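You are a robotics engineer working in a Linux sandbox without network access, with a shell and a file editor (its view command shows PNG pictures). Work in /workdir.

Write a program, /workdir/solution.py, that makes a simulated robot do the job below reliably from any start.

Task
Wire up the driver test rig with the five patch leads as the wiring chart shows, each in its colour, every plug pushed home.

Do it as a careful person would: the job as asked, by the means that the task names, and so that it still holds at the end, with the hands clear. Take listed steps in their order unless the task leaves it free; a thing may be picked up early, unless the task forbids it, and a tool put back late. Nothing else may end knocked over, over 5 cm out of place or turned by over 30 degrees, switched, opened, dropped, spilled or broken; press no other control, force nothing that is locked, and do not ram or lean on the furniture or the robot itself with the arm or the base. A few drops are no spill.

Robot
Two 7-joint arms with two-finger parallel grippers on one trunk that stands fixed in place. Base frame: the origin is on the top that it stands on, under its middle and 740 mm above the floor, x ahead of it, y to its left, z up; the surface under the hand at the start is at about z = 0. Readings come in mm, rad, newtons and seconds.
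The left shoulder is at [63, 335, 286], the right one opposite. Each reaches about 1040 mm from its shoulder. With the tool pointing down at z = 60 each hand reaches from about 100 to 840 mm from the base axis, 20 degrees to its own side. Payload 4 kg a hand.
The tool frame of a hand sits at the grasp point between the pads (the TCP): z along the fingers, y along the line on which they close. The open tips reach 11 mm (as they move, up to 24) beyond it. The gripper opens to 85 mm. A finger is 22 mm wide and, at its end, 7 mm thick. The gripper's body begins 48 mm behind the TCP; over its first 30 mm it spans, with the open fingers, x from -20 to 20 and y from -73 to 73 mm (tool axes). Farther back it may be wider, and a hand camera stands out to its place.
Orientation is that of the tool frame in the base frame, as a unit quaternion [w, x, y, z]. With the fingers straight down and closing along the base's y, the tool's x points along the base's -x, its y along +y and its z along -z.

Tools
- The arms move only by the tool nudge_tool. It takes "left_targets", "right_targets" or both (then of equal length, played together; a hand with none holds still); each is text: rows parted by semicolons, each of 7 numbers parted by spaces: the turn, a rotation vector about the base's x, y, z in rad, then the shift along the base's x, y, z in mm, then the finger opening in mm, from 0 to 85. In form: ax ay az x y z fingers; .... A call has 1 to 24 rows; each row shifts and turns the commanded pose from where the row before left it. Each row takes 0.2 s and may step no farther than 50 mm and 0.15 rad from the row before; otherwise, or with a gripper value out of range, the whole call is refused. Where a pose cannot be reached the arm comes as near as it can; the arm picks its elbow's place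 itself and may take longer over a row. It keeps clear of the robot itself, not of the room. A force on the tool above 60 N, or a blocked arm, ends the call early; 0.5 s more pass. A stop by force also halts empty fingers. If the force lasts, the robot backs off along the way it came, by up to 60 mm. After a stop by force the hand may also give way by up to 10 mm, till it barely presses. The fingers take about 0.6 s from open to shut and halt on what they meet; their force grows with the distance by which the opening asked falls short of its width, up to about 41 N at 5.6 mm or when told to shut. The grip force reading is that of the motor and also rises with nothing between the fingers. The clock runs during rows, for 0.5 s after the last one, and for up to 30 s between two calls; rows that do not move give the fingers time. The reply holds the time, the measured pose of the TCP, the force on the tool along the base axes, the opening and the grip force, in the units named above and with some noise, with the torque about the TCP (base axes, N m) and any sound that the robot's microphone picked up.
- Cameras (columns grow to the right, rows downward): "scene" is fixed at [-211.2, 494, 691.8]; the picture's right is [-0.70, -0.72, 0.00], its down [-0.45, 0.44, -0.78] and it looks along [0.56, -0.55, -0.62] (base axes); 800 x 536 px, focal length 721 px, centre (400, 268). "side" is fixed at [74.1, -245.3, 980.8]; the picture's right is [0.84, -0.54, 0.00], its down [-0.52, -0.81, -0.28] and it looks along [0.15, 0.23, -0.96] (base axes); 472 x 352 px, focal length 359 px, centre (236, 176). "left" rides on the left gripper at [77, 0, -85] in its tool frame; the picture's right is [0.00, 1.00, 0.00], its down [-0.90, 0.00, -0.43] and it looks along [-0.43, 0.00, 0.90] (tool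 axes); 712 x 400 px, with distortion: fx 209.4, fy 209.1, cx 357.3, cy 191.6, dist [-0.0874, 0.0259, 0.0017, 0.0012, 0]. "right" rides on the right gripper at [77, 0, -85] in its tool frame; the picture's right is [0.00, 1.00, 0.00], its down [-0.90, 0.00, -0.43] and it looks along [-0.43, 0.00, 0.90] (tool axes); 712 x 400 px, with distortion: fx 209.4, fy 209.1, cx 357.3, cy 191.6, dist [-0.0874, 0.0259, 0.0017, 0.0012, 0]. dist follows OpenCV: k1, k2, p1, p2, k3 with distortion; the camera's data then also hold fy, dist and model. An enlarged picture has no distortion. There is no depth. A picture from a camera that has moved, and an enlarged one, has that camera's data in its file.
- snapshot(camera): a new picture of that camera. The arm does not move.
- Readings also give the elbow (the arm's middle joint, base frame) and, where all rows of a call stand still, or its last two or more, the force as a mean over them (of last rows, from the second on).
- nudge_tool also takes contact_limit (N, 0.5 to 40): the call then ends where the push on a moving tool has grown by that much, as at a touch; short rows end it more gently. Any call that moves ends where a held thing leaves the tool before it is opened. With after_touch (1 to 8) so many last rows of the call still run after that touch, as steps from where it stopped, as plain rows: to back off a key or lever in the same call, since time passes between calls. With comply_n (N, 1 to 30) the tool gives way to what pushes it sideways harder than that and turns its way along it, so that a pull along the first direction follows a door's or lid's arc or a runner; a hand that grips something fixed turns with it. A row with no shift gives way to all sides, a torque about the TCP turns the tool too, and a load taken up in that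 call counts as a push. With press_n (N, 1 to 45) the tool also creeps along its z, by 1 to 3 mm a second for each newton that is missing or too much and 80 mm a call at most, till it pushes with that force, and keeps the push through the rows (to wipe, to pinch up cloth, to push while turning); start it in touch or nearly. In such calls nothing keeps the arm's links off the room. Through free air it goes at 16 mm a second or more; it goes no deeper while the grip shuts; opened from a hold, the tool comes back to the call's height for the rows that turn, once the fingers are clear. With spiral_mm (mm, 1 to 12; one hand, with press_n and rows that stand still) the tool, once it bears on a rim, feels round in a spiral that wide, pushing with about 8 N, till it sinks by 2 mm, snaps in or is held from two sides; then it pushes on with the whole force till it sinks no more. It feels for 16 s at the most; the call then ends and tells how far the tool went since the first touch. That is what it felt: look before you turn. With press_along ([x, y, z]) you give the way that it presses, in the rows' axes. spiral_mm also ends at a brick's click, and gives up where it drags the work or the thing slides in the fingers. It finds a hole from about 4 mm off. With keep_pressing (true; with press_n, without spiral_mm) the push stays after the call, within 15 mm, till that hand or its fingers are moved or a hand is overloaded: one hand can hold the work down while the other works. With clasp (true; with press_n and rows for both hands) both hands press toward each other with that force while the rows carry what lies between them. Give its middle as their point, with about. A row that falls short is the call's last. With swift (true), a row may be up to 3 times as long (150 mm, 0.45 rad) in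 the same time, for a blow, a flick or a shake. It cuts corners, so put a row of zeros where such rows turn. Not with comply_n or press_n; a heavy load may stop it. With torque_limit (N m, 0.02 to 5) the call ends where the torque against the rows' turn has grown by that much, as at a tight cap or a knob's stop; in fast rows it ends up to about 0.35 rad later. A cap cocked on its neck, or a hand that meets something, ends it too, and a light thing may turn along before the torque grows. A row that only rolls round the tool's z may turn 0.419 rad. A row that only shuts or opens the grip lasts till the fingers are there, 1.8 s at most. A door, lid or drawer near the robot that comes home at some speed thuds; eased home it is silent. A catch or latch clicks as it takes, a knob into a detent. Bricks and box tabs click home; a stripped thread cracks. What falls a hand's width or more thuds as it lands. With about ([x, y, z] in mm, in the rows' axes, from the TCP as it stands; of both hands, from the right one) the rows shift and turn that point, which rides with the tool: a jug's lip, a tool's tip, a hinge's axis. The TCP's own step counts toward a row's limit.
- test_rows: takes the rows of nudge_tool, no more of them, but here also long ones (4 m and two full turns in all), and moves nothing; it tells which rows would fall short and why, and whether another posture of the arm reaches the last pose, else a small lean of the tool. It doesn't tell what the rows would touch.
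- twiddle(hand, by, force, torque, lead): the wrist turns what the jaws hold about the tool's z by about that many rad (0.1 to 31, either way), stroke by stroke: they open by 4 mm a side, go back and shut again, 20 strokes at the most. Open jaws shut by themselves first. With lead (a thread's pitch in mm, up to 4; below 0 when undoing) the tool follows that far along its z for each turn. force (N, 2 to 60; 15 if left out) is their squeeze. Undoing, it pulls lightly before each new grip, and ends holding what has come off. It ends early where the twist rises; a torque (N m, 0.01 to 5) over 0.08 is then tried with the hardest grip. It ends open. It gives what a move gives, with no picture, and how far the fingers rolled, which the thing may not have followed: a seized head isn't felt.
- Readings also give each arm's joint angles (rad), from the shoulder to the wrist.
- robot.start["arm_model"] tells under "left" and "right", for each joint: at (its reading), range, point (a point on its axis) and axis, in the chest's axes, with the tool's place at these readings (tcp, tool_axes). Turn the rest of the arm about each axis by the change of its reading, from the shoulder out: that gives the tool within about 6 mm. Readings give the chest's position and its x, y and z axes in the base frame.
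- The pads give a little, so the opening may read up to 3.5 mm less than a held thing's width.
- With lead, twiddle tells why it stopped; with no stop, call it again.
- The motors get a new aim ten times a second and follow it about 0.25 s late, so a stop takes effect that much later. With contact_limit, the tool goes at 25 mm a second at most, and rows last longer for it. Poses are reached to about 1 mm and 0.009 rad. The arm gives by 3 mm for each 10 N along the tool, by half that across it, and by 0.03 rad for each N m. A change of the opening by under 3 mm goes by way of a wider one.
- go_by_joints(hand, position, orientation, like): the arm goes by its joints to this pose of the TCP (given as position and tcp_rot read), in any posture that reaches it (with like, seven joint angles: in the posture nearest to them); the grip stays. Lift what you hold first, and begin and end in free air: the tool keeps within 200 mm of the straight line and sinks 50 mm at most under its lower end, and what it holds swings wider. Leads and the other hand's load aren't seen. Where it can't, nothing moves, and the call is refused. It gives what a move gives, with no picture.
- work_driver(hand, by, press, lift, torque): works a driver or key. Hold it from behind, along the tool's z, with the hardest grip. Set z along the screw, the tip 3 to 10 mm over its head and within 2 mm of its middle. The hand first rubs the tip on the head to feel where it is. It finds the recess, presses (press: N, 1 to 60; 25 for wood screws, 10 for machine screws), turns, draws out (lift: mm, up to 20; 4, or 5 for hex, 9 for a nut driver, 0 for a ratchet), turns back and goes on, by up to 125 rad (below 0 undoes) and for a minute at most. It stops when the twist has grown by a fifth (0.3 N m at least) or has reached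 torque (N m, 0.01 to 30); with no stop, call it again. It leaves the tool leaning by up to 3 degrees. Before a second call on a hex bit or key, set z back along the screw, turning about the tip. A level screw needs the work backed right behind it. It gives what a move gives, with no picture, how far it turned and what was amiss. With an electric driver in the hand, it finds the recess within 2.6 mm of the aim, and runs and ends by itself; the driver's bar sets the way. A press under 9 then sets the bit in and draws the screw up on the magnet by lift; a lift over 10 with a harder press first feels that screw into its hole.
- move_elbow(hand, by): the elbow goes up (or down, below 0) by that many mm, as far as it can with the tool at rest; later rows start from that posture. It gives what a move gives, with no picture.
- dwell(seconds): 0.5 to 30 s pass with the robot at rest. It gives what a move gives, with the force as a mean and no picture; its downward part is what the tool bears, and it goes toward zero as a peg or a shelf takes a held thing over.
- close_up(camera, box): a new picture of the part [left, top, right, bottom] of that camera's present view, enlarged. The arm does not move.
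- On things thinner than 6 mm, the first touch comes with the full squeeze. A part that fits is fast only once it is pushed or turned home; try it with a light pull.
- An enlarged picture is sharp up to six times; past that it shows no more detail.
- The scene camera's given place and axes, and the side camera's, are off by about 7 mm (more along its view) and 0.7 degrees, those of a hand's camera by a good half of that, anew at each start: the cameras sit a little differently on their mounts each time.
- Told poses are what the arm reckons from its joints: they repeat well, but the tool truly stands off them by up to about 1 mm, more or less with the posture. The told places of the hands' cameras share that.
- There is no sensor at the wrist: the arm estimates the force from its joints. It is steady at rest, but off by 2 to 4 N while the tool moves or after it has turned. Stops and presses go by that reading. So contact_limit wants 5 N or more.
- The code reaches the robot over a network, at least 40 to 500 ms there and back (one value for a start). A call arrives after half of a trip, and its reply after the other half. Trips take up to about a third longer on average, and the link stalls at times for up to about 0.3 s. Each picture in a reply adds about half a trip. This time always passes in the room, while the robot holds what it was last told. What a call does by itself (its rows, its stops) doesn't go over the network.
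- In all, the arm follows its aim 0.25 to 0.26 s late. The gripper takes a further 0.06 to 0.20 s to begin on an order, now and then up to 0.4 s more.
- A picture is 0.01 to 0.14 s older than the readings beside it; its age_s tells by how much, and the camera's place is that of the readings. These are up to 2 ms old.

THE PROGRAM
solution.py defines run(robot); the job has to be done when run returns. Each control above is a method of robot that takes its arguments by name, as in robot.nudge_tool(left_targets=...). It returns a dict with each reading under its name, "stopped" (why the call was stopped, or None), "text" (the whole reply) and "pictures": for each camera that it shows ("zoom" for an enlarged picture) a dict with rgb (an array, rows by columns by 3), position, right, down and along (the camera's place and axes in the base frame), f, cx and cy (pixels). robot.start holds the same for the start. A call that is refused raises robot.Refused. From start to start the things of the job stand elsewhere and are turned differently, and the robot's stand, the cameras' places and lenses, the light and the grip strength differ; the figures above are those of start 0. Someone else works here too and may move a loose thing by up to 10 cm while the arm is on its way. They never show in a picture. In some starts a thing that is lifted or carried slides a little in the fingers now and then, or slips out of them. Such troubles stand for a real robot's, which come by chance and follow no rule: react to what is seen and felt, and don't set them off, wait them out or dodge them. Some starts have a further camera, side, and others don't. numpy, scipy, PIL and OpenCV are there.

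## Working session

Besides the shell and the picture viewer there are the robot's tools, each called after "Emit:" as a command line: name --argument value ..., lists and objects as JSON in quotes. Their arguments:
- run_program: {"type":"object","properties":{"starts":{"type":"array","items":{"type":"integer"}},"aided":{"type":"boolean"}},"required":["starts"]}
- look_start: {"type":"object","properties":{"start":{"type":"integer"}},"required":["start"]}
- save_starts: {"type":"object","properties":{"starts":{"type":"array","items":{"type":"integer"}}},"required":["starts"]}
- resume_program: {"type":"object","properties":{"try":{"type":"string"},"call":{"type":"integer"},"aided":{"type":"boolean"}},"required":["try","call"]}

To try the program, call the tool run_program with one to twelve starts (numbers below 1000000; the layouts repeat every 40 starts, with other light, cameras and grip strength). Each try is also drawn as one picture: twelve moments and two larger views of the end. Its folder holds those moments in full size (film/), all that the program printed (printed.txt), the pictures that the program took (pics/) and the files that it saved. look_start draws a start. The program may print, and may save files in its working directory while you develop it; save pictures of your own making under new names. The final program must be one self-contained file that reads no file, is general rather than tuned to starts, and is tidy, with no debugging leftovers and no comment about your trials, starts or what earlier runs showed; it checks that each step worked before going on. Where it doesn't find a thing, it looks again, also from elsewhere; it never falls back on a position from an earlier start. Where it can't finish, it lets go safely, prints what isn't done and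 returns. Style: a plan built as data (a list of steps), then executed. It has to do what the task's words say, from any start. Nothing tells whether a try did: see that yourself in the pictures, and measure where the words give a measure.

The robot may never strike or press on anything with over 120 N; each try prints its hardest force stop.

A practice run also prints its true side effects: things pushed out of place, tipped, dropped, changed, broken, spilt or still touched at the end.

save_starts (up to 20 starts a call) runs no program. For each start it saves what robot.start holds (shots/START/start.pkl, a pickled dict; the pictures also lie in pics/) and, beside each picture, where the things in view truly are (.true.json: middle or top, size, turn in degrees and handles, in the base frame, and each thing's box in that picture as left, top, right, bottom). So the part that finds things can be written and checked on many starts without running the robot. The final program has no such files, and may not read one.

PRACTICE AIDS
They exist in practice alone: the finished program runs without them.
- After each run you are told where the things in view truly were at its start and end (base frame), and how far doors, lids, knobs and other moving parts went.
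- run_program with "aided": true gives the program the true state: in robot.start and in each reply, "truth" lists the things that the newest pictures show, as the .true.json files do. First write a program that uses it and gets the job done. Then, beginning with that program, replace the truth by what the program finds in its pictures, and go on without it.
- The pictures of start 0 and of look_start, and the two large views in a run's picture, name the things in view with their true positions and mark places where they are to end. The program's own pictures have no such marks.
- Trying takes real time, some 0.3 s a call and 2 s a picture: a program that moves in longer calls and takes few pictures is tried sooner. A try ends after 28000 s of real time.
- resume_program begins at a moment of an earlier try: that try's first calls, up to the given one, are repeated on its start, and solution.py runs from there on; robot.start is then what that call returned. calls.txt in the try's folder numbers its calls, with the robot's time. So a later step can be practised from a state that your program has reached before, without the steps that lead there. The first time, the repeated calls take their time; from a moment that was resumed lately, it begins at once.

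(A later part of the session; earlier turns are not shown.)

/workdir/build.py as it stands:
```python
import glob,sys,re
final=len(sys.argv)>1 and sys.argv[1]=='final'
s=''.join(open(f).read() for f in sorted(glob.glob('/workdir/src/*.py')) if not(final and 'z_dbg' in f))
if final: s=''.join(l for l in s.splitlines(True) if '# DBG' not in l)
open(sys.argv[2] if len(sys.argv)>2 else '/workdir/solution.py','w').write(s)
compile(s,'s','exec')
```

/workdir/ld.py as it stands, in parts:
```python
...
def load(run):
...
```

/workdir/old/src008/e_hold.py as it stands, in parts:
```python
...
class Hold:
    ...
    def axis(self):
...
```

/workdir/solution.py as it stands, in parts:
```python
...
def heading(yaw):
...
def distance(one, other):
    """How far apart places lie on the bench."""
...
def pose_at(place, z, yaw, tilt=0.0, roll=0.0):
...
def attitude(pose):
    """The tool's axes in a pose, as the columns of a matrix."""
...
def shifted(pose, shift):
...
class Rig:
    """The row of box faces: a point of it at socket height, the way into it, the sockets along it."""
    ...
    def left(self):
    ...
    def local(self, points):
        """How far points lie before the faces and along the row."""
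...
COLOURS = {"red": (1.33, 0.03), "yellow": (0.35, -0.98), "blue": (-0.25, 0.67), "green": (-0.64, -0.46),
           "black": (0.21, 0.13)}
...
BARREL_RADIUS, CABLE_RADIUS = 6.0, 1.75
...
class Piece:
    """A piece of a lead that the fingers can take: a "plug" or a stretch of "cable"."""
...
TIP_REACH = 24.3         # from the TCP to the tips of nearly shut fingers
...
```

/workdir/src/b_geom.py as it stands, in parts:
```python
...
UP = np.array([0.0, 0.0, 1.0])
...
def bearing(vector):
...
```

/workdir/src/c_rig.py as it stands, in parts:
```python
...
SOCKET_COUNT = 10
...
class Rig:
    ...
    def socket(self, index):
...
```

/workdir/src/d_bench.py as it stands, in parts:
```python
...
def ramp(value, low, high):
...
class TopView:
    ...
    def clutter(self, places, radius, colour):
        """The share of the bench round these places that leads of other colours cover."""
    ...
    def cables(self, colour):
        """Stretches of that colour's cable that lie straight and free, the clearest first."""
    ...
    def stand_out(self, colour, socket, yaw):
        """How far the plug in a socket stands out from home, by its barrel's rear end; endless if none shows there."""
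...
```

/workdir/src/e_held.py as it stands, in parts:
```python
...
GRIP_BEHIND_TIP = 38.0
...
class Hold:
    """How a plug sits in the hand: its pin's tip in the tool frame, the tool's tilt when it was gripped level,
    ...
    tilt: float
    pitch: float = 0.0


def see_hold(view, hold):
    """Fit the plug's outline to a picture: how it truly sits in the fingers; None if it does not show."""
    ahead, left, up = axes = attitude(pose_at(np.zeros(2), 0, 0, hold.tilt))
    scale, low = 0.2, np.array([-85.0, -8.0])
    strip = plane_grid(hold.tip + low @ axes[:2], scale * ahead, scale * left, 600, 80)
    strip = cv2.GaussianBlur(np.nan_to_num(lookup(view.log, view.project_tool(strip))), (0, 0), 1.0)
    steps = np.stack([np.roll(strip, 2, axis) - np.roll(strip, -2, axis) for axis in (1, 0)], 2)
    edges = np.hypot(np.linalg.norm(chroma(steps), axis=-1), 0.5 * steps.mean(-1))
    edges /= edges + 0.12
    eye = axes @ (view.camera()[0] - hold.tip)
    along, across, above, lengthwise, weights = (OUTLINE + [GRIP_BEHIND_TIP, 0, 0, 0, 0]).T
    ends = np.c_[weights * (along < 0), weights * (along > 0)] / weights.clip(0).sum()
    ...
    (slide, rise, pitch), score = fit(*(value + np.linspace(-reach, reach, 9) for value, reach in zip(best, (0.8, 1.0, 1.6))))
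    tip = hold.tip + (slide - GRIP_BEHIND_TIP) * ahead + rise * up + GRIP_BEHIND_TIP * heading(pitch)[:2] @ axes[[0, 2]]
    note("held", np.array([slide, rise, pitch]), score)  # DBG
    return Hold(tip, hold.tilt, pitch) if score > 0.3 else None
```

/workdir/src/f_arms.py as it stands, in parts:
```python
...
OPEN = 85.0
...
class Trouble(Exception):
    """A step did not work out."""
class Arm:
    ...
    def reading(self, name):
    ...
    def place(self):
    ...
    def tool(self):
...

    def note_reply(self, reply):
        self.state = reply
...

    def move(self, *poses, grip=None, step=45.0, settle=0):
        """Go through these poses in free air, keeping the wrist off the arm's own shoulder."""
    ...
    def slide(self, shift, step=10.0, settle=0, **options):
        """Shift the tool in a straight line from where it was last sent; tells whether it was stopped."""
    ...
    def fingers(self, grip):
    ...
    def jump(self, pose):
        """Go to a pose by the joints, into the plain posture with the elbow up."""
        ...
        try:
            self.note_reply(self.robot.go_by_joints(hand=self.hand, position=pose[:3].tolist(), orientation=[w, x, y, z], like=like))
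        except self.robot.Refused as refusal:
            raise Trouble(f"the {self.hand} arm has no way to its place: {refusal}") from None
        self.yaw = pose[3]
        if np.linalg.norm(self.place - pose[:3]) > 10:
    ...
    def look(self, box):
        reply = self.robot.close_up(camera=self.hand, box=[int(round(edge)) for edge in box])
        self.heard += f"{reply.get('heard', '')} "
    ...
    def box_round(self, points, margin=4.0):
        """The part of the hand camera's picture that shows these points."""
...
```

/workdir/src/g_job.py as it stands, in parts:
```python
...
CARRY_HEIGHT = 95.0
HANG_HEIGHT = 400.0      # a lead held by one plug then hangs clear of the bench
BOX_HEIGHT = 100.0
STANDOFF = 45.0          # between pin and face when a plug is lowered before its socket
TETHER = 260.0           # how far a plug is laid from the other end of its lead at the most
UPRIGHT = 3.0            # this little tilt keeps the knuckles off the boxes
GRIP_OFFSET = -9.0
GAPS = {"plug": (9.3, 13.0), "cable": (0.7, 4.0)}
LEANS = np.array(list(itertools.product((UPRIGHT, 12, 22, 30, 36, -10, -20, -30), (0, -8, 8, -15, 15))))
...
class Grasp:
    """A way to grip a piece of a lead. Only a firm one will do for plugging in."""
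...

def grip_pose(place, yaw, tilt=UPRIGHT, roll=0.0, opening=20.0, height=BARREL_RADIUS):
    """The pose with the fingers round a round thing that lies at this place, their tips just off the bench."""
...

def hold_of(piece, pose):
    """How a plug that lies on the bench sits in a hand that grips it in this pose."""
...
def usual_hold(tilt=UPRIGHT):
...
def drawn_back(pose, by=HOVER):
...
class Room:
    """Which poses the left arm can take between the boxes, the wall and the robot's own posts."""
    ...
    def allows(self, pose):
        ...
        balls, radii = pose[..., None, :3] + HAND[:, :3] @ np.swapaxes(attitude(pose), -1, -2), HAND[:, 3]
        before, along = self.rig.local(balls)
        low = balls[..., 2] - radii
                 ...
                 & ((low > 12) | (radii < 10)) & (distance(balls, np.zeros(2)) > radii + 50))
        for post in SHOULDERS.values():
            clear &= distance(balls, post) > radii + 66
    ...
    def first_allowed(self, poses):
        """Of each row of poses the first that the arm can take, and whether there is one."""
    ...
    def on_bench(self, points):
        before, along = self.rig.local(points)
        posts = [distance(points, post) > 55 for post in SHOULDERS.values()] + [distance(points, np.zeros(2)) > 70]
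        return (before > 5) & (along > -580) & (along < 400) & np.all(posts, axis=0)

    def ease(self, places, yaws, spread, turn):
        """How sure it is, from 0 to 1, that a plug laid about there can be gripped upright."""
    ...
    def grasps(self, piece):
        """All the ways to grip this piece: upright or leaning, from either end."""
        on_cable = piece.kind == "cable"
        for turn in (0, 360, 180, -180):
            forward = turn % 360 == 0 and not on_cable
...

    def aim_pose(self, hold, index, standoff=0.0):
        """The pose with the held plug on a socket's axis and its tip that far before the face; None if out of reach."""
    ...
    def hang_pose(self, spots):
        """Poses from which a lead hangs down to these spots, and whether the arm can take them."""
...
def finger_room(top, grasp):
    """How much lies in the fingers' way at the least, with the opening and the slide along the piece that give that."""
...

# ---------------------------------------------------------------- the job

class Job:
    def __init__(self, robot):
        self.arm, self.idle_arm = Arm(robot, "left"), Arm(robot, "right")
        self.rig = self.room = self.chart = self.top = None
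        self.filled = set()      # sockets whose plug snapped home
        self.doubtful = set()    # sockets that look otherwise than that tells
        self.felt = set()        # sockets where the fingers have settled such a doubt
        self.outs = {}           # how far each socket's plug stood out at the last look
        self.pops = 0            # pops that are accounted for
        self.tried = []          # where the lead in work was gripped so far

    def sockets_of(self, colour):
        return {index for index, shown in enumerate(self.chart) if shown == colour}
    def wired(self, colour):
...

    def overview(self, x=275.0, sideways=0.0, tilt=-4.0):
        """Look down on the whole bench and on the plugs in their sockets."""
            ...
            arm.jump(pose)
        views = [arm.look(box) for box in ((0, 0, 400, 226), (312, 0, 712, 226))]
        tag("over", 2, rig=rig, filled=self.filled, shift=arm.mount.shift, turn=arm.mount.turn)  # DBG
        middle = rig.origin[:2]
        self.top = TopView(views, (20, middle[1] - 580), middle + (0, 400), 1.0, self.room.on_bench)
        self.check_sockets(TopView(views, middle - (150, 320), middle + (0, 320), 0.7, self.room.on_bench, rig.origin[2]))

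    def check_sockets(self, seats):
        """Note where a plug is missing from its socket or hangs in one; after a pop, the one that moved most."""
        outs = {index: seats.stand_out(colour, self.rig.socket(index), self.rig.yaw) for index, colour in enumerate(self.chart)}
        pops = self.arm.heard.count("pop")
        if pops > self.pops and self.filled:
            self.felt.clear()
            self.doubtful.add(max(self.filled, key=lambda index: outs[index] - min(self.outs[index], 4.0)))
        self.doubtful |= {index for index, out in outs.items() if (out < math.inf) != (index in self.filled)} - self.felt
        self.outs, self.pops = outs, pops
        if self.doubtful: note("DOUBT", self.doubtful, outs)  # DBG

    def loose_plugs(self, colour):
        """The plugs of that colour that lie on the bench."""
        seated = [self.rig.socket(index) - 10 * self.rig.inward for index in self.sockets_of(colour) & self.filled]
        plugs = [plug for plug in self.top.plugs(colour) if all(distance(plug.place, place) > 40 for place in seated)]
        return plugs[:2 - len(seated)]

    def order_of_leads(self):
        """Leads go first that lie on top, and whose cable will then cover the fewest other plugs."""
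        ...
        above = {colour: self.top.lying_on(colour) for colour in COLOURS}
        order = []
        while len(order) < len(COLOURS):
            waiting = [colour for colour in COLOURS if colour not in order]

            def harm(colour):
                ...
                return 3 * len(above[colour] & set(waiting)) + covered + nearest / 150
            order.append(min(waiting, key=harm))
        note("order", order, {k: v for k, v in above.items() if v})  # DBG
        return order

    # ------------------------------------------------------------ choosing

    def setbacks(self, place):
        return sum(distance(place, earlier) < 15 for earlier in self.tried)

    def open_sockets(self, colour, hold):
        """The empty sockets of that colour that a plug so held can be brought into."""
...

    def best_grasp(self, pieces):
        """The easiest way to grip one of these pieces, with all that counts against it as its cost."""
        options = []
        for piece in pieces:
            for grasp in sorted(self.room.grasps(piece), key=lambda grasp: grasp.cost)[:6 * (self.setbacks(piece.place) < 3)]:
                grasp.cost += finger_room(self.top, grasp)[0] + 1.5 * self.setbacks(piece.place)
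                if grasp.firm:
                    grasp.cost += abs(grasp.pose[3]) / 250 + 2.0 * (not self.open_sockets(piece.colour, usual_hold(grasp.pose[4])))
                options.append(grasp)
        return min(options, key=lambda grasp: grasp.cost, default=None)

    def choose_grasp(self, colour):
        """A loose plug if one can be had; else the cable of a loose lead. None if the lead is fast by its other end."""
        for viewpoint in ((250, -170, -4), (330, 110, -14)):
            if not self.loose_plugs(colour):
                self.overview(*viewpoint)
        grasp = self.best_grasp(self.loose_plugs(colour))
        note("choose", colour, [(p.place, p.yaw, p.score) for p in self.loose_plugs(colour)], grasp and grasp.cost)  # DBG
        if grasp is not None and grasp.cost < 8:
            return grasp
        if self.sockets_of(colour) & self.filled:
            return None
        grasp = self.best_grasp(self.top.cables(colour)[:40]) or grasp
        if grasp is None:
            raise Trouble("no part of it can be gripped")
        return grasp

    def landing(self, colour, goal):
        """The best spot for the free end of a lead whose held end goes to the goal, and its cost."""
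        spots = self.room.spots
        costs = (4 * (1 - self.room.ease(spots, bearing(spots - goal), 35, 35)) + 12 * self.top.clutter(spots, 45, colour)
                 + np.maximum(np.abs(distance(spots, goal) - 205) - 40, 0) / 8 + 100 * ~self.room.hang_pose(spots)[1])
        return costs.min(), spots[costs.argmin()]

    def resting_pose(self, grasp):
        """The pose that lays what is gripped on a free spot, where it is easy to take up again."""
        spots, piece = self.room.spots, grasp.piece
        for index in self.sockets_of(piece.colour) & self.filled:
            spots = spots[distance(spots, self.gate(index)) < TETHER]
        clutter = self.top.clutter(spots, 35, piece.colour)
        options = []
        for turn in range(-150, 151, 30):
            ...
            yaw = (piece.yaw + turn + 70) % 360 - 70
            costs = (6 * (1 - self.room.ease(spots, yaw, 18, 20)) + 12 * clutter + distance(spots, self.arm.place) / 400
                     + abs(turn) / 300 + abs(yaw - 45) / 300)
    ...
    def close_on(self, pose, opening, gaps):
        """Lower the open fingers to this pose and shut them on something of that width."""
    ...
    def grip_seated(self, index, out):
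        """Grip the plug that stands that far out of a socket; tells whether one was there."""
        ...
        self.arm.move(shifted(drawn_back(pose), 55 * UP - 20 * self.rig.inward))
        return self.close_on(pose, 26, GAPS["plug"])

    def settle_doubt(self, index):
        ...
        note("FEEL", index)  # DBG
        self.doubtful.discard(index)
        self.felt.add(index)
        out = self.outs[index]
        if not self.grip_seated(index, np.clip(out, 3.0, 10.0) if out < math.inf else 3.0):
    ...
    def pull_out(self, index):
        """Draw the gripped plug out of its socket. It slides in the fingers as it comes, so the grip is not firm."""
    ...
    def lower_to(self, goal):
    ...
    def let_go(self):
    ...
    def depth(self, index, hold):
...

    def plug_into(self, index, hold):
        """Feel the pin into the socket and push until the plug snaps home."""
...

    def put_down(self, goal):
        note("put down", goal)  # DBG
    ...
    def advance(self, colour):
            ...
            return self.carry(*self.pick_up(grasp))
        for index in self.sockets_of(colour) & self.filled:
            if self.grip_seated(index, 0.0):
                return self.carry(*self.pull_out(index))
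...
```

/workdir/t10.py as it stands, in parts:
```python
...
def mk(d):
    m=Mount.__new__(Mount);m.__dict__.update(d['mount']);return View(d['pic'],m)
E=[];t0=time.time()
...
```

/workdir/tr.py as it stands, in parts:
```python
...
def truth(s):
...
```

```bash
cd /workdir; grep -H -e ' short ' -e ' overview ' -e DOUBT -e 'descent' runs/01[12]_*/notes.txt | cut -c6-230 | head -30; tail -qn2 runs/012_*/printed.txt | grep '\['; cat src/c_rig.py
```

```text
011_start14/notes.txt:195 t382 short [ 3.4 -0.8 25.8 -0.1 -0.4 0.2] [-1.5 -0.4 -4.5] [-0.9 0.5 -0.9 2.5 1.3 0.4 2. ] [329.1 380.3 56.8 0.1 12.1 0. ]
011_start14/notes.txt:195 t382 holding the arm fell short of its pose 11.2 [332.5 379.5 82.6 0. 11.7 0.2]
011_start14/notes.txt:200 t394 TROUBLE the arm fell short of its pose
011_start2/notes.txt:46 t68 DOUBT {5: 14.5} {5: 14.5}
011_start2/notes.txt:55 t89 short [-8.1 -0.2 -1.5 -0.3 -0.8 0.2] [-9.6 1.6 -1.1] [ 0.9 0.7 0.1 1.8 -0.1 0.7 2.4] [391.2 -24.9 55.7 -0. 3. 0. ]
011_start2/notes.txt:55 t89 holding the arm fell short of its pose 11.1 [383.1 -25.1 54.2 -0.3 2.2 0.2]
011_start2/notes.txt:57 t92 short [ 7.8 0.1 1.9 0.2 0.9 -0.3] [1.3 1.1 0.1] [ 1. 0.5 0.1 1.8 -0. 0.8 2.3] [344.4 -25.2 124.2 -0.3 2.2 0.2]
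011_start2/notes.txt:60 t99 TROUBLE the arm fell short of its pose
011_start2/notes.txt:238 t404 DOUBT {3: 6.5} {1: 0.0, 3: 6.5, 4: 1.5, 5: -2.5, 6: 4.5, 7: -1.0, 8: 1.5, 9: -1.0}
011_start2/notes.txt:251 t434 DOUBT {3: 6.5} {1: 0.0, 3: 4.5, 4: 1.5, 5: 0.0, 6: 4.0, 7: -0.5, 8: 0.5, 9: -1.0}
011_start2/notes.txt:270 t469 DOUBT {3: 6.5} {1: 0.0, 2: 1.0, 3: 1.5, 4: 0.5, 5: 3.5, 6: 4.5, 7: -1.0, 8: 0.5, 9: -0.5}
011_start2/notes.txt:291 t507 DOUBT {3: 6.5} {0: -0.5, 1: 0.0, 2: 0.0, 3: 0.0, 4: 0.5, 5: -2.0, 6: 4.0, 7: -1.5, 8: 1.0, 9: -1.5}
011_start22/notes.txt:75 t121 DOUBT {7: 15.5} {9: 0.5, 7: 15.5}
011_start22/notes.txt:95 t159 DOUBT {7: 15.5} {8: 0.5, 9: 0.0, 7: 15.5}
011_start22/notes.txt:114 t191 DOUBT {7: 15.5} {8: 0.0, 9: 0.0, 6: 2.0, 7: 15.5}
011_start22/notes.txt:118 t200 descent stopped [-1. -0.6 3.1]
011_start22/notes.txt:139 t235 DOUBT {7: 15.5} {8: 0.5, 9: 0.0, 6: 3.0, 7: -1.0}
011_start22/notes.txt:181 t290 DOUBT {7: 15.5} {8: 0.5, 9: -0.5, 6: 2.5, 7: 15.5}
011_start22/notes.txt:200 t322 DOUBT {7: 15.5} {4: 1.5, 6: 3.0, 7: 15.5, 8: 0.5, 9: 0.0}
011_start22/notes.txt:223 t364 DOUBT {7: 15.5} {1: 0.5, 4: 1.0, 6: 3.0, 7: 15.5, 8: 0.0, 9: 0.5}
011_start22/notes.txt:242 t399 DOUBT {7: 15.5} {1: -0.5, 4: 1.5, 5: 3.0, 6: 3.0, 7: 15.5, 8: 0.0, 9: -0.5}
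011_start22/notes.txt:265 t443 DOUBT {7: 15.5, 3: 8.0} {1: 0.0, 3: 8.0, 4: 2.0, 5: 2.0, 6: 4.5, 7: -1.5, 8: 0.0, 9: 0.5}
011_start22/notes.txt:307 t496 DOUBT {7: 15.5, 5: 7.0} {1: 0.5, 4: 1.5, 5: 7.0, 6: 3.0, 7: 15.5, 8: 0.5, 9: 0.5}
011_start22/notes.txt:326 t531 DOUBT {7: 15.5} {1: 0.5, 4: 2.5, 5: 3.0, 6: 2.0, 7: 15.5, 8: 0.0, 9: 0.0}
011_start22/notes.txt:348 t569 DOUBT {7: 15.5} {1: 0.5, 3: 4.0, 4: 1.0, 5: -1.0, 6: 3.0, 7: 15.5, 8: 0.5, 9: 0.0}
011_start22/notes.txt:361 t599 DOUBT {7: 15.5} {1: 0.0, 3: 1.5, 4: 2.0, 5: 9.0, 6: 2.5, 7: 15.5, 8: 0.0, 9: -0.5}
011_start22/notes.txt:385 t640 DOUBT {7: 15.5} {1: 0.5, 2: 1.0, 3: 0.0, 4: 2.0, 5: 3.5, 6: 2.5, 7: 15.5, 8: 0.5, 9: 0.5}
011_start22/notes.txt:407 t681 DOUBT {7: 15.5} {0: 0.5, 1: 1.0, 2: 0.0, 3: -2.0, 4: 2.0, 5: 3.0, 6: 3.0, 7: 15.5, 8: 0.0, 9: -0.5}
011_start22/notes.txt:427 t715 short [ 6.1 -4.5 7.4 -0. 1. -1. ] [ 6.6 -2. 11.4] [1. 0.7 0. 1.9 0.1 0.5 2.1] [313.9 -37.6 27.8 -0. 3. 0. ]
011_start22/notes.txt:430 t721 short [ -7.4 5.1 -12. -0.2 -1.6 1.2] [-0.8 -2.4 -2.2] [ 1. 0.5 -0. 1.8 0.1 0.7 2.1] [314.6 -41.2 127.2 -0. 4.8 -1.1]
10 []
10 []
10 []
10 []
10 []
8 []
8 []
10 ['pop']
10 []
10 []
10 []
10 []

# ---------------------------------------------------------------- the fingers, the sockets and the chart

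SOCKET_COUNT = 10
DISC_RADIUS = 9.0
RING_RADIUS = 2.7


@dataclass
class Rig:
    """The row of box faces: a point of it at socket height, the way into it, the sockets along it."""
    origin: np.ndarray
    yaw: float
    along: np.ndarray = None

    @property
    def inward(self):
        return heading(self.yaw)

    @property
    def left(self):
        return heading(self.yaw + 90)

    def socket(self, index):
        return self.origin + self.along[index] * self.left

    def point(self, before, along, z=0.0):
        """The place that far before the faces and that far along the row."""
        before, along = np.asarray(before)[..., None], np.asarray(along)[..., None]
        return self.origin * [1, 1, 0] - before * self.inward + along * self.left + z * UP

    def local(self, points):
        """How far points lie before the faces and along the row."""
        offset = np.asarray(points)[..., :2] - self.origin[:2]
        return -offset @ self.inward[:2], offset @ self.left[:2]


class FingerOutline:
    """The edges of the two open fingers against a bright ground: they show where the camera sits."""

    def __init__(self, view, gap):
        y = gap / 2
        edges = [((10, y + 2, 8.6), (10, y + 5.5, 8.6), 6), ((5, y, 11), (-5, y, 11), 10), ((-11, y, 3), (-11, y, -22), 14)]
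        one = np.vstack([np.linspace(*edge) for edge in edges])
        self.view, self.points = view, np.vstack([one, one * [1, -1, 1]])
        bright = cv2.GaussianBlur(view.rgb.max(2), (0, 0), 0.8)
        level = 0.45 * np.percentile(bright, 15) + 0.45 * np.percentile(bright, 75)
        dark = cv2.morphologyEx((bright < level).astype(np.uint8), cv2.MORPH_OPEN, np.ones((5, 5), np.uint8)) > 0
        signed = np.where(dark, 0.5 - ndimage.distance_transform_edt(dark), ndimage.distance_transform_edt(~dark) - 0.5)
        self.distance = cv2.GaussianBlur(signed.astype(np.float32), (0, 0), 1.0)

    def misfit(self, shift=0.0):
        uv = self.view.project_tool(self.points - shift)
        return ndimage.map_coordinates(self.distance, [uv[..., 1], uv[..., 0]], order=1, cval=20.0)

    def place_camera(self):
        shifts = np.array(list(itertools.product(np.arange(-14.0, 14.1), repeat=3)))
        best = shifts[np.minimum(np.abs(self.misfit(shifts[:, None])), 5.0).mean(1).argmin()]
        self.view.mount.shift = self.view.mount.shift + optimize.least_squares(self.misfit, best, loss="cauchy").x
        return np.median(np.abs(self.misfit())) < 1.5


def annulus(inner, outer, scale):
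    reach = int(outer / scale) + 1
    radius = scale * np.hypot(*np.mgrid[-reach:reach + 1, -reach:reach + 1])
    kernel = ((radius >= inner) & (radius <= outer)).astype(np.float32)
    return kernel / kernel.sum()


def face_picture(view, rig, along, height, scale):
    """The plane of the faces between two places along the row, seen from straight before it."""
    corner = rig.origin + along[1] * rig.left + height * UP
    grid = plane_grid(corner, -scale * rig.left, -scale * UP, int((along[1] - along[0]) / scale), int(2 * height / scale))
    return view.sample(grid), grid


def find_driver(views):
    """A first idea of the rig, from the foot of the orange driver box."""
    scale = 2.0
    grid = plane_grid((250, -330, 0), (0, scale, 0), (scale, 0, 0), 330, 140)
    found = np.zeros(grid.shape[:2], bool)
    for view in views:
        red, green, blue = np.moveaxis(np.nan_to_num(view.sample(grid)), -1, 0)
        found |= (red - green > 0.3) & (green - blue > 0.25) & (red - green < 1.1)
    found = ndimage.binary_opening(found, np.ones((4, 12)))
    labels, count = ndimage.label(ndimage.binary_closing(np.pad(found, 20), np.ones((1, 30)))[20:-20, 20:-20])
    for label in sorted(range(1, count + 1), key=lambda label: -np.sum(labels == label)):
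        points = grid[labels == label]
        front = np.percentile(points[:, 0], 3)
        low, high = np.percentile(points[points[:, 0] < front + 14, 1], [1, 99])
        if 165 < high - low < 250:
            return Rig(np.array([front, (low + high) / 2 + 65, 36.0]), 0.0)
    return None


def disc_centre(view, rig, guess):
    """The middle of a socket's disc in the picture, from a circle fitted to its rim."""
    angles = np.linspace(0, 2 * np.pi, 48, endpoint=False)
    spokes = np.cos(angles)[:, None] * rig.left + np.sin(angles)[:, None] * UP
    radii = np.arange(5.5, 12.6, 0.2)
    for _ in range(2):
        profile = view.sample(guess + spokes[:, None] * radii[:, None])
        step = np.nan_to_num(np.linalg.norm(np.exp(profile[:, 4:] / 2) - np.exp(profile[:, :-4] / 2), axis=2)) ** 3
        rim = (step * radii[2:-2]).sum(1) / (step.sum(1) + 1e-9)
        terms = np.c_[np.cos(angles), np.sin(angles), np.ones(48), np.cos(2 * angles)]
        fit = optimize.least_squares(lambda x: terms @ x - rim, [0, 0, DISC_RADIUS, 0], loss="cauchy", f_scale=0.2)
        guess = guess + fit.x[0] * rig.left + fit.x[1] * UP
    good = np.median(np.abs(fit.fun)) < 0.25 and abs(fit.x[2] - DISC_RADIUS) < 1.2
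    return view.project(guess) if good else None


def find_discs(view, rig):
    """Where the picture shows sockets: an even disc of the right size on an even face of another colour."""
    scale = 0.5
    picture, grid = face_picture(view, rig, (-340, 340), 32, scale)
    seen = np.isfinite(picture[..., 0])
    picture = np.nan_to_num(picture)
    means, spread = [], 0.0
    for kernel in (annulus(4.5, 7.5, scale), annulus(10.5, 12.5, scale)):
        means.append(cv2.filter2D(picture, -1, kernel))
        spread = spread + np.maximum(cv2.filter2D(picture ** 2, -1, kernel) - means[-1] ** 2, 0).sum(2)
    score = np.linalg.norm(means[0] - means[1], axis=2) / np.sqrt(spread + 0.01)
    score[ndimage.minimum_filter(seen, 49, mode="constant") == 0] = 0
    peaks = (score > 1.5) & (score == ndimage.maximum_filter(score, 61))
    return [uv for uv in (disc_centre(view, rig, place) for place in grid[peaks]) if uv is not None]


def measure_rig(views, rough, outline):
    """Fit the rig and the camera's mount to the sockets seen from several places, and to the fingers."""
    seen = [(view, uv) for view in views for uv in find_discs(view, rough)]
    if len(seen) < SOCKET_COUNT:
        return None
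    places = np.array([view.on_plane(uv, rough.origin, rough.inward) for view, uv in seen])
    keep = np.flatnonzero(np.abs(places[:, 2] - np.median(places[:, 2])) < 14)
    along = rough.local(places)[1]
    keep = keep[np.argsort(-along[keep])]
    groups = np.split(keep, np.flatnonzero(-np.diff(along[keep]) > 20) + 1)
    if len(groups) != SOCKET_COUNT:
        return None
    mount = views[0].mount

    def rig_of(x):
        return Rig(rough.point(x[6], 0.0, x[7]), rough.yaw + x[8], x[9:])

    def misfit(x):
        mount.shift, mount.turn, rig = x[:3], np.radians(x[3:6]), rig_of(x)
        sockets = [seen[i][0].project(rig.socket(k)) - seen[i][1] for k, group in enumerate(groups) for i in group]
        return np.concatenate([np.ravel(sockets), outline.misfit(), x[3:6] / 0.3])

    first = np.r_[mount.shift, np.degrees(mount.turn), 0, rough.origin[2], 0, [along[g].mean() for g in groups]]
    best = optimize.least_squares(misfit, first, loss="soft_l1").x
    errors = misfit(best)[:2 * len(keep)]
    rig = rig_of(best)
    middle = (rig.along[0] + rig.along[-1]) / 2
    good = np.percentile(np.abs(errors), 90) < 3.0 and np.all(np.abs(np.diff(rig.along) + 65) < 35)
    return Rig(rig.origin + middle * rig.left, rig.yaw, rig.along - middle) if good else None


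def read_chart(view):
    """The colours of the chart's ten dots, in the order of the sockets from the left."""
    smooth = cv2.GaussianBlur(view.rgb, (0, 0), 1.0)
    pale = (smooth.min(2) > 0.7 * smooth.max(2)) & (smooth.min(2) > np.percentile(smooth.min(2), 60))
    hue, strength, value = np.moveaxis(cv2.cvtColor(smooth / np.median(smooth[pale], 0), cv2.COLOR_RGB2HSV), -1, 0)
    vivid = (strength > 0.4) & (value > 0.3)
    masks = {"red": vivid & ((hue < 13) | (hue > 335)), "yellow": vivid & (hue > 39) & (hue < 75),
             "green": vivid & (hue > 95) & (hue < 170), "blue": vivid & (hue > 200) & (hue < 250),
             "black": (strength < 0.4) & (value < 0.42)}
    for width in (9, 7, 11):
        dots = []
        for colour, mask in masks.items():
            round_only = cv2.morphologyEx(mask.astype(np.uint8), cv2.MORPH_OPEN,
                                          cv2.getStructuringElement(cv2.MORPH_ELLIPSE, (width, width)))
            _, _, boxes, middles = cv2.connectedComponentsWithStats(round_only)
            dots += [(*middle, colour) for box, middle in zip(boxes, middles) if max(box[2:4]) < 2.8 * width]
        for one, other in itertools.combinations([dot for dot in dots if dot[2] != "black"], 2):
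            if abs(one[0] - other[0]) > 150:
                slope = (other[1] - one[1]) / (other[0] - one[0])
                row = [dot for dot in dots if abs(dot[1] - one[1] - slope * (dot[0] - one[0])) < 5]
                colours = [dot[2] for dot in sorted(row, reverse=True)]
                if sorted(colours) == sorted(2 * list(masks)):
                    return colours
    return None
```

```bash
cd /workdir; cp -r src old/src_012; python3 - <<'E'
s=open('src/g_job.py').read()
def rep(a,b,n=1):
    global s
    assert s.count(a)>=1,a
    assert n!=1 or s.count(a)==1,a
    s=s.replace(a,b)
def between(a,b,new):
    global s
    i=s.index(a);j=s.index(b,i);s=s[:i]+new+s[j:]
between('BOX_HEIGHT = 100.0','TETHER =','')
between('LEANS =','\n\n@dataclass\nclass Grasp','''LEANS = np.array(list(itertools.product((UPRIGHT, 12, 22, 30, 36, -10, -20, -30, -38, -46), (0, -8, 8))))
# What the hand keeps out of, each from corner to corner as (before the faces, along the row, height):
# the boxes, the wall on the right and the tools that are stored on the left.
KEEP_OUT = np.array([((-999, -999, 0), (0, 999, 97)), ((-999, -999, 0), (999, -573, 999)), ((0, 440, 0), (240, 999, 65)),
                     ((0, 430, 0), (90, 999, 100)), ((0, 585, 0), (240, 999, 135))], float)
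''')
between('@dataclass\nclass Hold','def grip_pose','')
between('def grip_pose','def hold_of','''def grip_pose(place, yaw, tilt=UPRIGHT, roll=0.0, kind="plug"):
    """The pose with the fingers round a piece that lies at this place, their tips down at the bench."""
    height, clearance = (BARREL_RADIUS, 1.0) if kind == "plug" else (CABLE_RADIUS, 0.0)
    pose = pose_at(place, height, yaw, tilt, roll)
    axis, (tilt, roll) = attitude(pose)[..., 2], np.abs(np.sin(np.radians(np.moveaxis(pose[..., 4:], -1, 0))))
    tips = clearance + 11 * tilt + 17 * roll
    return shifted(pose, -axis * (TIP_REACH + (height - tips) / axis[..., 2])[..., None])


''')
between('        before, along = self.rig.local(balls)','        for post in','''        local = np.stack([*self.rig.local(balls), balls[..., 2]], -1)
        clear = ((balls[..., 2] > radii + 12) | (radii < 10)) & (distance(balls, np.zeros(2)) > radii + 50)
        for low, high in KEEP_OUT:
            clear &= np.linalg.norm(local - np.clip(local, low, high), axis=-1) > radii + 3
''')
between('        posts = [distance(points','    def ease','''        past_posts = (points[..., 0] > 112) | (np.abs(points[..., 1]) < 278)
        return (before > 5) & (along > -580) & (along < 435) & past_posts & (distance(points, np.zeros(2)) > 70)

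''')
between('        on_cable = piece.kind == "cable"\n        for turn','    def aim_pose','''        leans = LEANS if piece.kind == "plug" else LEANS[LEANS[:, 1] == 0]
        for turn in (0, 360, 180, -180):
            forward = turn % 360 == 0 and piece.kind == "plug"
            places = piece.place + (forward * GRIP_OFFSET + leans[:, :1] / 7) * heading(piece.yaw + turn)[:2]
            poses = grip_pose(places, piece.yaw + turn, *leans.T, piece.kind)
            for pose in poses[self.allows(poses) & self.allows(drawn_back(poses))]:
                firm = forward and 0 < pose[4] < 15
                yield Grasp(piece, pose, firm, abs(pose[4] - UPRIGHT) / 25 + abs(pose[5]) / 12 + 2.0 * (not firm))

''')
i=s.index('# ---------------------------------------------------------------- the job')
open('src/g_room.py','w').write(s[:i].rstrip()+'\n')
open('src/h_job.py','w').write('\n\n'+s[i:])
E
rm src/g_job.py; python3 build.py; cat > t7.py <<'E'
import time,pickle,sys
exec(open('solution.py').read())
from tr import truth
class R: pass
def mkjob(s,fx,cy):
    r=R();r.start=pickle.load(open(f'shots/{s}/start.pkl','rb'))
    job=Job(r);job.rig=Rig(np.array([fx,cy,36.]),0.,np.array([268,216,138,86,11,-38,-92,-141,-216,-268.]));job.room=Room(job.arm,job.rig);return job
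if __name__=='__main__':
  for s in range(40):
    T=truth(s);ch=[t for t in T if t['name']=='wiring chart'][0]['centre']
    fx=435.5 if ch[0]>620 else 385.5
    cy=min((-87,-37,13,63,113),key=lambda c:abs(c-23-ch[1]-12))
    job=mkjob(s,fx,cy)
    out=[]
    for c in COLOURS:
        G=[]
        for t in T:
            if t['name']==c+' banana plug':
                yaw=(t['yaw']+90)%180
                G+=list(job.room.grasps(Piece("plug",c,np.array(t['centre'][:2]),yaw,1)))
        g=min(G,key=lambda g:g.cost,default=None)
        if g is None: out.append(c+' NONE')
        elif g.cost>0.4: out.append('%s %s %s'%(c,g.pose.round(0).astype(int).tolist(),'F' if g.firm else ''))
    h=usual_hold();rolls=[job.room.aim_pose(h,i,14)[5] for i in range(10)]
    print(s,fx,cy,*out,[int(x) for x in rolls if x] if any(rolls) else '')
E
python3 t7.py
```

```text
0 435.5 13 
1 435.5 -87 black [331, -376, 29, 234, 12, 8]  [-7, -14]
2 435.5 13 red [132, 265, 27, 95, 36, 0]  black [329, -288, 28, 72, 3, -8] F 
3 435.5 13 red [243, 336, 29, 127, 12, 8] F 
4 435.5 13 red [217, 316, 27, 102, 36, 0]  
5 435.5 -87 black [229, -319, 27, 91, -10, 0]  [-7, -14]
6 385.5 -37 red [143, 164, 29, 98, 12, 8] F 
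7 435.5 13 red [285, 298, 28, 91, 3, 8] F 
8 385.5 -37 red [137, 190, 30, 71, 22, 8]  
9 435.5 63 red [202, 371, 27, 119, 36, 0]  
10 435.5 13 red [267, 371, 28, 86, -20, 0]  
11 435.5 -37 green [340, -92, 28, 120, 3, -8] F black [229, -319, 26, -60, 3, 0]  [-7]
12 435.5 13 red [245, 278, 29, 239, 12, -8]  black [303, -289, 26, -79, 3, 0]  
13 435.5 -87 blue [358, 35, 28, 105, 3, -8] F green [341, -280, 26, -69, 3, 0]  [-7, -14]
14 385.5 113 red [219, 361, 29, 104, 36, 8]  yellow [129, 181, 28, 110, 22, 0]  
15 435.5 -87 red [129, 93, 28, 72, 3, 8] F [-7, -14]
16 385.5 -37 red [299, 286, 28, 65, 3, 8] F black [247, -334, 28, 65, 3, -8] F 
17 435.5 -37 [-7]
18 435.5 -87 red [103, 167, 28, 117, 22, 0]  black [320, -385, 28, 99, -20, 0]  [-7, -14]
19 435.5 13 red [278, 330, 28, 96, 3, 8] F 
20 435.5 13 red [270, 309, 28, 113, 3, 8] F 
21 435.5 13 red [272, 336, 28, 100, 3, 8] F 
22 435.5 63 red [122, 254, 27, 90, 36, 0]  
23 385.5 -37 red [99, 151, 29, 94, 12, 8] F 
24 435.5 13 
25 435.5 13 red [192, 382, 28, 76, -30, 0]  
26 435.5 13 red [194, 358, 28, 57, -30, 0]  
27 435.5 13 
28 435.5 13 
29 435.5 13 red [206, 206, 29, 76, 12, 8] F 
30 435.5 -87 [-7, -14]
31 435.5 13 red [178, 248, 27, 81, 36, 0]  
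32 435.5 13 red [170, 189, 28, 72, 22, 0]  
33 435.5 13 red [182, 232, 28, 112, 22, 0]  
34 435.5 13 red [238, 254, 27, 242, 36, 0]  
35 385.5 -37 red [151, 258, 28, 109, 30, 0]  
36 435.5 13 red [166, 219, 28, 105, 22, 0]  
37 435.5 -37 red [151, 217, 28, 123, 22, 0]  black [262, -314, 28, 62, 3, -8] F [-7]
38 435.5 63 red [258, 263, 29, 97, 12, 8] F 
39 435.5 13 red [300, 312, 28, 69, 3, 8] F black [282, -299, 28, 91, 3, -8] F 
```

```bash
cd /workdir; cat > t16.py <<'E'
exec(open('t7.py').read().split("if __name__")[0])
for fx,cy in((435.5,13),(435.5,-87),(385.5,113)):
    job=mkjob(0,fx,cy);print(fx,cy)
    ys=np.arange(cy+430,cy-581,-25)
    print('    ',''.join('|' if abs(y-330)<13 or abs(y+330)<13 or abs(y)<13 else ' ' for y in ys))
    for x in np.arange(fx-15,30,-30):
        row=''
        for y in ys:
            p=np.array([x,y])
            if not job.room.on_bench(p): row+=' ';continue
            n=sum(any(True for _ in job.room.grasps(Piece('plug','red',p,yaw))) for yaw in (60,90,120,0))
            row+='.' if n==4 else str(n)
        print('%4d'%x,row)
E
time python3 t16.py
```

```text
435.5 13
          |            |            |         
 420 00011111111111111111111111111111110000000
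 390 01133333222223333333333333333222221111100
 360 033...............................3322220
 330 033...............................3333220
 300 13................................3333220
 270 13................................3333320
 240 03................................3333310
 210 03................................3332220
 180 12................................3222220
 150 1122323333...................322211122220
 120 111000033333................3000000011110
  90        1233333..33.........31            
  60        0122322222   223332210            
  30        133322111     22222210            
435.5 -87
      |            |            |             
 420 00011111111111111111111111111100000000000
 390 01122222233333333333333332222211111000000
 360 023...........................33222200000
 330 03............................33332220000
 300 13............................33332220000
 270 13............................33333210000
 240 12............................33333111000
 210 12............................33322211000
 180 03............................32222211000
 150 113333...................3222111222221000
 120 00033333................30000000111110000
  90    1233333..33.........31                
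  60    0122322222   223332210                
  30    133322111     22222210                
385.5 113
              |            |            |     
 370 00000111111111111111111111111111111111000
 340 00022113222222222222333333333333322222110
 310 0333..................................220
 280 033...................................330
 250 03....................................330
 220 03....................................320
 190 033..................................3220
 160 0323323333.......................33222110
 130 223332200013333.................320000000
 100            23333...............31        
  70            0233333223222233332210        
  40            023222211     23322210        
real	0m11.887s
user	0m12.046s
sys	0m0.040s
```

```bash
cd /workdir; python3 - <<'E'
s=open('src/h_job.py').read()
def rep(a,b):
    global s
    assert s.count(a)==1,a
    s=s.replace(a,b)
def between(a,b,new):
    global s
    i=s.index(a);j=s.index(b,i) if b else len(s);s=s[:i]+new+s[j:]
between('        self.filled = set()','    def sockets_of','''        self.filled = set()      # sockets whose plug snapped home
        self.watched = set()     # sockets whose look is checked against that after every step
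        self.doubtful = set()    # sockets that the fingers have to check
        self.outs = {}           # how far each socket's plug stood out at the last look
        self.pops = 0            # the sounds of a plug leaving its socket that are accounted for
        self.tried = []          # where the lead in work was gripped since a plug last went home

''')
between('    def check_sockets','    def loose_plugs','''    def check_sockets(self, seats):
        """Doubt a socket where a plug is missing or hangs loose, and all of them if one was heard to come out."""
        self.outs = {index: seats.stand_out(self.chart[index], self.rig.socket(index), self.rig.yaw) for index in range(SOCKET_COUNT)}
        self.doubtful |= {index for index in self.watched if (self.outs[index] < math.inf) != (index in self.filled)}
        if self.arm.heard.count("pop") > self.pops:
            self.doubtful |= self.filled
        self.pops = self.arm.heard.count("pop")
        if self.doubtful: note("DOUBT", self.doubtful, self.outs)  # DBG

''')
between('    def best_grasp','    def resting_pose','''    def best_grasp(self, pieces):
        """The easiest way to grip one of these pieces, with all that counts against it as its cost."""
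        options = []
        for piece in pieces:
            doubt = 2.0 * self.setbacks(piece.place) + 4 * max(0.0, 1.1 - piece.score)
            for grasp in sorted(self.room.grasps(piece), key=lambda grasp: grasp.cost)[:6]:
                grasp.cost += finger_room(self.top, grasp)[0] + doubt
                if grasp.firm:
                    grasp.cost += abs(grasp.pose[3]) / 250 + 2.0 * (not self.open_sockets(piece.colour, usual_hold(grasp.pose[4])))
                options.append(grasp)
        return min(options, key=lambda grasp: grasp.cost, default=None)

    def choose_grasp(self, colour):
        """A loose plug if one can be had, else the cable of a loose lead; None if the lead has to come out again."""
        for viewpoint in VIEWPOINTS[1:]:
            if not self.loose_plugs(colour):
                self.overview(viewpoint)
        grasp = self.best_grasp(self.loose_plugs(colour))
        note("choose", colour, [(p.place, p.yaw, p.score) for p in self.loose_plugs(colour)], grasp and grasp.cost)  # DBG
        if self.sockets_of(colour) & self.filled:
            return grasp if grasp is not None and grasp.cost < 8 and len(self.tried) < 5 else None
        if grasp is None or grasp.cost > 6:
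            cable = self.best_grasp(self.top.cables(colour)[:40])
            grasp = min(filter(None, (grasp, cable)), key=lambda grasp: grasp.cost + 2 * (grasp is cable), default=None)
        if grasp is None:
            raise Trouble("no part of it can be gripped")
        return grasp

    def crowding(self, spots, radius, colour):
        """What speaks against laying a plug on these spots: other leads there, and above all their loose plugs."""
        plugs = [plug for name in COLOURS if name != colour for plug in self.loose_plugs(name)]
        return 12 * self.top.clutter(spots, radius, colour) + sum(1.5 * ramp(distance(spots, plug.place), 2 * radius, radius) for plug in plugs)

    def landing(self, colour, goal):
        """The cost and the place of the best spot for the free end of a lead whose held end goes to the goal."""
        spots = self.room.spots
        costs = (4 * (1 - self.room.ease(spots, bearing(spots - goal), 35, 35)) + self.crowding(spots, 45, colour)
                 + np.maximum(np.abs(distance(spots, goal) - 205) - 40, 0) / 8 + 100 * ~self.room.hang_pose(spots)[1])
        return costs.min(), spots[costs.argmin()]

''')
rep('''        clutter = self.top.clutter(spots, 35, piece.colour)
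''','''        crowding = self.crowding(spots, 35, piece.colour) + 0.7 * self.setbacks(spots, 45)
''')
rep('+ 12 * clutter +','+ crowding +')
rep('''    def setbacks(self, place):
        return sum(distance(place, earlier) < 15 for earlier in self.tried)''','''    def setbacks(self, places, within=15):
        return sum(distance(places, earlier) < within for earlier in self.tried)''')
between('    def overview','        views = [arm.look(box)','''    def overview(self, viewpoint=VIEWPOINTS[0]):
        """Look down on the whole bench and on the plugs in their sockets."""
        arm, rig = self.arm, self.rig
        x, sideways, tilt = viewpoint
        pose, here = pose_at((x, min(rig.origin[1], 40.0) + sideways), 300, 0, tilt), arm.pose
        try:
            arm.move(pose_at(here, max(here[2], 170), *here[3:]), pose, settle=1)
        except Trouble as trouble:
            note("overview", trouble)  # DBG
            arm.jump(pose)
        arm.fingers(OPEN)
        joints = arm.reading("joint angles")
        if abs(joints[2]) > 0.6 or joints[1] < 0 or abs(joints[4]) > 1.0:
            arm.jump(pose)
''')
rep('middle + (0, 400), 1.0','middle + (0, 435), 1.0')
rep('''class Job:
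''','''VIEWPOINTS = ((275, 0, -4), (250, -170, -4), (330, 110, -14))    # x, y from the rig's middle, tilt


class Job:
''')
rep('''        return self.close_on(pose, 26, GAPS["plug"])''','''        return self.close_on(pose, 26, GAPS["seated plug"])''')
between('        self.doubtful.discard(index)\n','        out = self.outs','''        self.doubtful.discard(index)
        self.watched.discard(index)
''')
between('    def plug_into','    def put_down','''    def check_hold(self, hold):
        """See how the plug sits in the fingers now."""
        arm = self.arm
        if arm.gap < GAPS["plug"][0]:
            raise Trouble("the plug has slipped out of the fingers")
        view = arm.look(arm.box_round(arm.place + np.array([(42, 0, 22), (-52, 0, 22), (-40, 0, 5)]) @ arm.tool.T))
        tag("aim", 1, hold=hold, rig=self.rig, shift=arm.mount.shift, turn=arm.mount.turn)  # DBG
        return see_hold(view, hold) or hold

    def enter(self, index, hold, rise):
        """Put the pin's tip into the socket, and lever a plug that has pitched in the fingers straight there."""
        arm, inward = self.arm, self.rig.inward
        near = self.room.aim_pose(hold, index, 5.0)
        if near is None:
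            raise Trouble("the plug has slid too far in the fingers")
        near = drawn_back(near, rise)
        arm.move(near, step=8, settle=3)
        arm.slide(near[:3] - arm.place, settle=1)
        arm.slide(14 * inward, step=3, contact_limit=12)
        note("enter", index, "rise", rise, "roll", near[5], "depth", self.depth(index, hold), arm.reading("force"), "gap", arm.gap)  # DBG
        if abs(hold.pitch) > 4 and self.depth(index, hold) > 1.5:
            arm.slide(arm.tool @ (hold.tip - hold.levelled().tip), step=2, settle=2)
            hold = hold.levelled()
            note("lever", self.depth(index, hold), arm.reading("force"), "gap", arm.gap)  # DBG
            arm.slide(max(9 - self.depth(index, hold), 1) * inward, step=3, contact_limit=10)
            note("levered", self.depth(index, hold), arm.reading("force"), "gap", arm.gap)  # DBG
        return hold

    def plug_into(self, index, gripped):
        """Bring the plug before its socket, feel the pin in and push until the plug snaps home."""
        arm, inward, snaps = self.arm, self.rig.inward, self.arm.heard.count("snap")
        self.lower_to(self.room.first_allowed(np.array([self.room.aim_pose(gripped, index, by) for by in (45, 30, 14)]))[0])
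        self.watched.add(index)
        for rise in (0.0, 2.5, -2.5, 5.0, -5.0):
            hold = self.enter(index, self.check_hold(gripped), rise)
            if self.depth(index, hold) > 3.5:
                break
            arm.slide(-(self.depth(index, hold) + 14) * inward, settle=3)
        else:
            raise Trouble("the pin missed the socket")
        if not self.push_home(index, hold, snaps):
            self.pull_out(index)
            raise Trouble("the plug did not snap home")
        self.filled.add(index)
        self.tried = []

''')
between('        for index in self.sockets_of(colour) & self.filled:\n            if self.grip_seated',None,'''        index, self.tried = min(self.sockets_of(colour) & self.filled), []
        if self.grip_seated(index, 0.0):
            return self.carry(*self.pull_out(index))
        self.filled.discard(index)

    def wire(self, colour):
        """Go on with a lead until both its plugs have snapped home and are seen in their sockets."""
        self.tried = []
        for _ in range(10):
            if self.wired(colour):
                return
            try:
                self.advance(colour)
            except Trouble as trouble:
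                note("TROUBLE", trouble)  # DBG
                print(f"The {colour} lead: {trouble}.")
            self.let_go()
            self.overview()

    def withdraw(self):
        """Set down whatever is still held, let go and lift the hand."""
        arm = self.arm
        if self.room is None:
            return
        if arm.grip == 0 and arm.gap > GAPS["cable"][0] and arm.place[2] > CARRY_HEIGHT:
            arm.slide(-max(0.0, 90 - self.rig.local(arm.place)[0]) * self.rig.inward)
            arm.slide((32 - arm.place[2]) * UP, contact_limit=8)
        self.let_go()


# ---------------------------------------------------------------- the plan

ROUNDS = 3    # later rounds do nothing unless a lead was left unfinished or has been disturbed


@dataclass
class Step:
    name: str
    action: object
    arguments: tuple = ()


def survey_plan():
    return [Step("raising the right arm", Job.raise_idle_arm),
            Step("finding the rig", Job.find_rig),
            Step("measuring the sockets", Job.measure_sockets),
            Step("reading the chart", Job.read_wiring),
            Step("looking for the leads", Job.overview)]


def wiring_plan(order):
    return [Step(f"wiring the {colour} lead", Job.wire, (colour,)) for colour in ROUNDS * order]


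def execute(job, plan):
    """Run the steps in their order; tells whether all of them went through."""
    for step in plan:
        try:
            step.action(job, *step.arguments)
        except Exception as error:
            import traceback; note("STOP", traceback.format_exc())  # DBG
            print(f"Stopped while {step.name}: {error}.")
            return False
    return True


def run(robot):
    robot = Recorder(robot)  # DBG
    job = Job(robot)
    if not (execute(job, survey_plan()) and execute(job, wiring_plan(job.order_of_leads()))):
        execute(job, [Step("letting go", Job.withdraw)])
    print(len(job.filled), [w for w in job.arm.heard.split() if w != "snap"])  # DBG
    robot.save()  # DBG
    missing = [colour for colour in COLOURS if not job.wired(colour)]
    print(f"Not wired: {', '.join(missing)}." if missing else "All five leads are wired.")
''')
open('src/h_job.py','w').write(s)
s=open('src/g_room.py').read()
rep('GAPS = {"plug": (9.3, 13.0), "cable": (0.7, 4.0)}','GAPS = {"plug": (9.3, 13.0), "seated plug": (9.3, 19.0), "cable": (0.7, 4.0)}')
open('src/g_room.py','w').write(s)
s=open('src/e_held.py').read()
between('    pitch: float = 0.0\n','def see_hold','''    pitch: float = 0.0

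    @property
    def axes(self):
        """Ahead, left and up of the level plug in the tool frame, as the rows of a matrix."""
        return attitude(pose_at(np.zeros(2), 0, 0, self.tilt))

    def pitched(self, pitch):
        """The hold after the plug has turned to this pitch between the pads."""
        swing = GRIP_BEHIND_TIP * (heading(pitch) - heading(self.pitch))[:2] @ self.axes[[0, 2]]
        return Hold(self.tip + swing, self.tilt, pitch)


''')
rep('ahead, left, up = axes = attitude(pose_at(np.zeros(2), 0, 0, hold.tilt))','ahead, left, up = axes = hold.axes')
between('    tip = hold.tip + (slide','    note(','')
rep('Hold(tip, hold.tilt, pitch) if score > 0.3 else None','Hold(hold.tip + slide * ahead + rise * up, hold.tilt).pitched(pitch) if score > 0.33 else None')
open('src/e_held.py','w').write(s)
s=open('src/h_job.py').read()
s=s.replace('hold.levelled()','hold.pitched(0.0)')
open('src/h_job.py','w').write(s)
s=open('src/f_arms.py').read()
between('    def note_reply','    def move','''    def call(self, control, **arguments):
        try:
            reply = getattr(self.robot, control)(**arguments)
        except self.robot.Refused as refusal:
            raise Trouble(f"the robot refused: {refusal}") from None
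        self.heard += f"{reply.get('heard', '')} "
        return reply

    def drive(self, control, **arguments):
        self.state = self.call(control, **arguments)
        self.yaw = self.pose[3]

    def play(self, rows, **options):
        """Run rows of (turn, shift); tells whether the robot stopped them."""
        lines = [" ".join(f"{value:.4f}" for value in (*turn, *shift, self.grip)) for turn, shift in rows]
        for first in range(0, len(lines), 24):
            self.drive("nudge_tool", **{self.hand + "_targets": "; ".join(lines[first:first + 24])}, **options)
            if self.state["stopped"]:
                return True
        return False

''')
between('        try:\n            self.note_reply(self.robot.go_by','        self.yaw = pose[3]','''        self.drive("go_by_joints", hand=self.hand, position=pose[:3].tolist(), orientation=[w, x, y, z], like=like)
''')
between('        reply = self.robot.close_up','        return View','''        reply = self.call("close_up", camera=self.hand, box=[int(round(edge)) for edge in box])
''')
open('src/f_arms.py','w').write(s)
E
python3 build.py; python3 t10.py tmp/held12.pkl | tail -2; python3 build.py final tmp/final.py; python3 -m pyflakes tmp/final.py 2>/dev/null; cat rdn.py
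```

```text
start35 208 red stand 47 true tip [-0.4 -1.7] -6 est [ 0.4 -2.3] -5.8 [ 0.6  1.5 -5.8] 0.65
[-0.18  0.25 -0.25 -0.46  0.2   0.67] [0.71 0.53 0.62 0.96 2.18 0.05] 0.5034341578966838 0.37927201899086554
import sys,re
for d in sys.argv[1:]:
    print('==',d)
    prev=None
    for l in open('/workdir/runs/'+d+'/notes.txt'):
        l=l.rstrip()
        l=re.sub(r'stopped in row (\d+) \((\w+) hand\): the force on the tool changed.*',r'TOUCH\1',l)
        l=re.sub(r'stopped in row (\d+) \((\w+) hand\): the force on the tool passed its limit at (\d+) N.*',r'FORCE\3',l)
        l=re.sub(r'; the commanded pose.*','',l)
        print(l[:200])
```

```bash
cd /workdir; python3 - <<'E'
s=open('src/h_job.py').read()
def rep(a,b):
    global s
    assert s.count(a)==1,a
    s=s.replace(a,b)
rep('self.rig = self.room = self.chart = self.top = None','self.rig = self.room = self.chart = self.top = self.plugs = self.order = None')
rep('''1.0, self.room.on_bench)
''','''1.0, self.room.on_bench)
        self.plugs = {colour: self.top.plugs(colour) for colour in COLOURS}
''')
rep('for plug in self.top.plugs(colour) if all','for plug in self.plugs[colour] if all')
rep('def order_of_leads(self):','def choose_order(self):')
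rep('''        order = []
        while len(order) < len(COLOURS):
            waiting = [colour for colour in COLOURS if colour not in order]
''','''        self.order = []
        while len(self.order) < len(COLOURS):
            waiting = [colour for colour in COLOURS if colour not in self.order]
''')
rep('''            order.append(min(waiting, key=harm))
        note("order", order, {k: v for k, v in above.items() if v})  # DBG
        return order
''','''            self.order.append(min(waiting, key=harm))
        note("order", self.order, {k: v for k, v in above.items() if v})  # DBG
''')
rep('''Job.overview)]''','''Job.overview),
            Step("choosing their order", Job.choose_order)]''')
rep('job.order_of_leads()','job.order')
open('src/h_job.py','w').write(s)
E
python3 build.py
```

```text
(no output)
```

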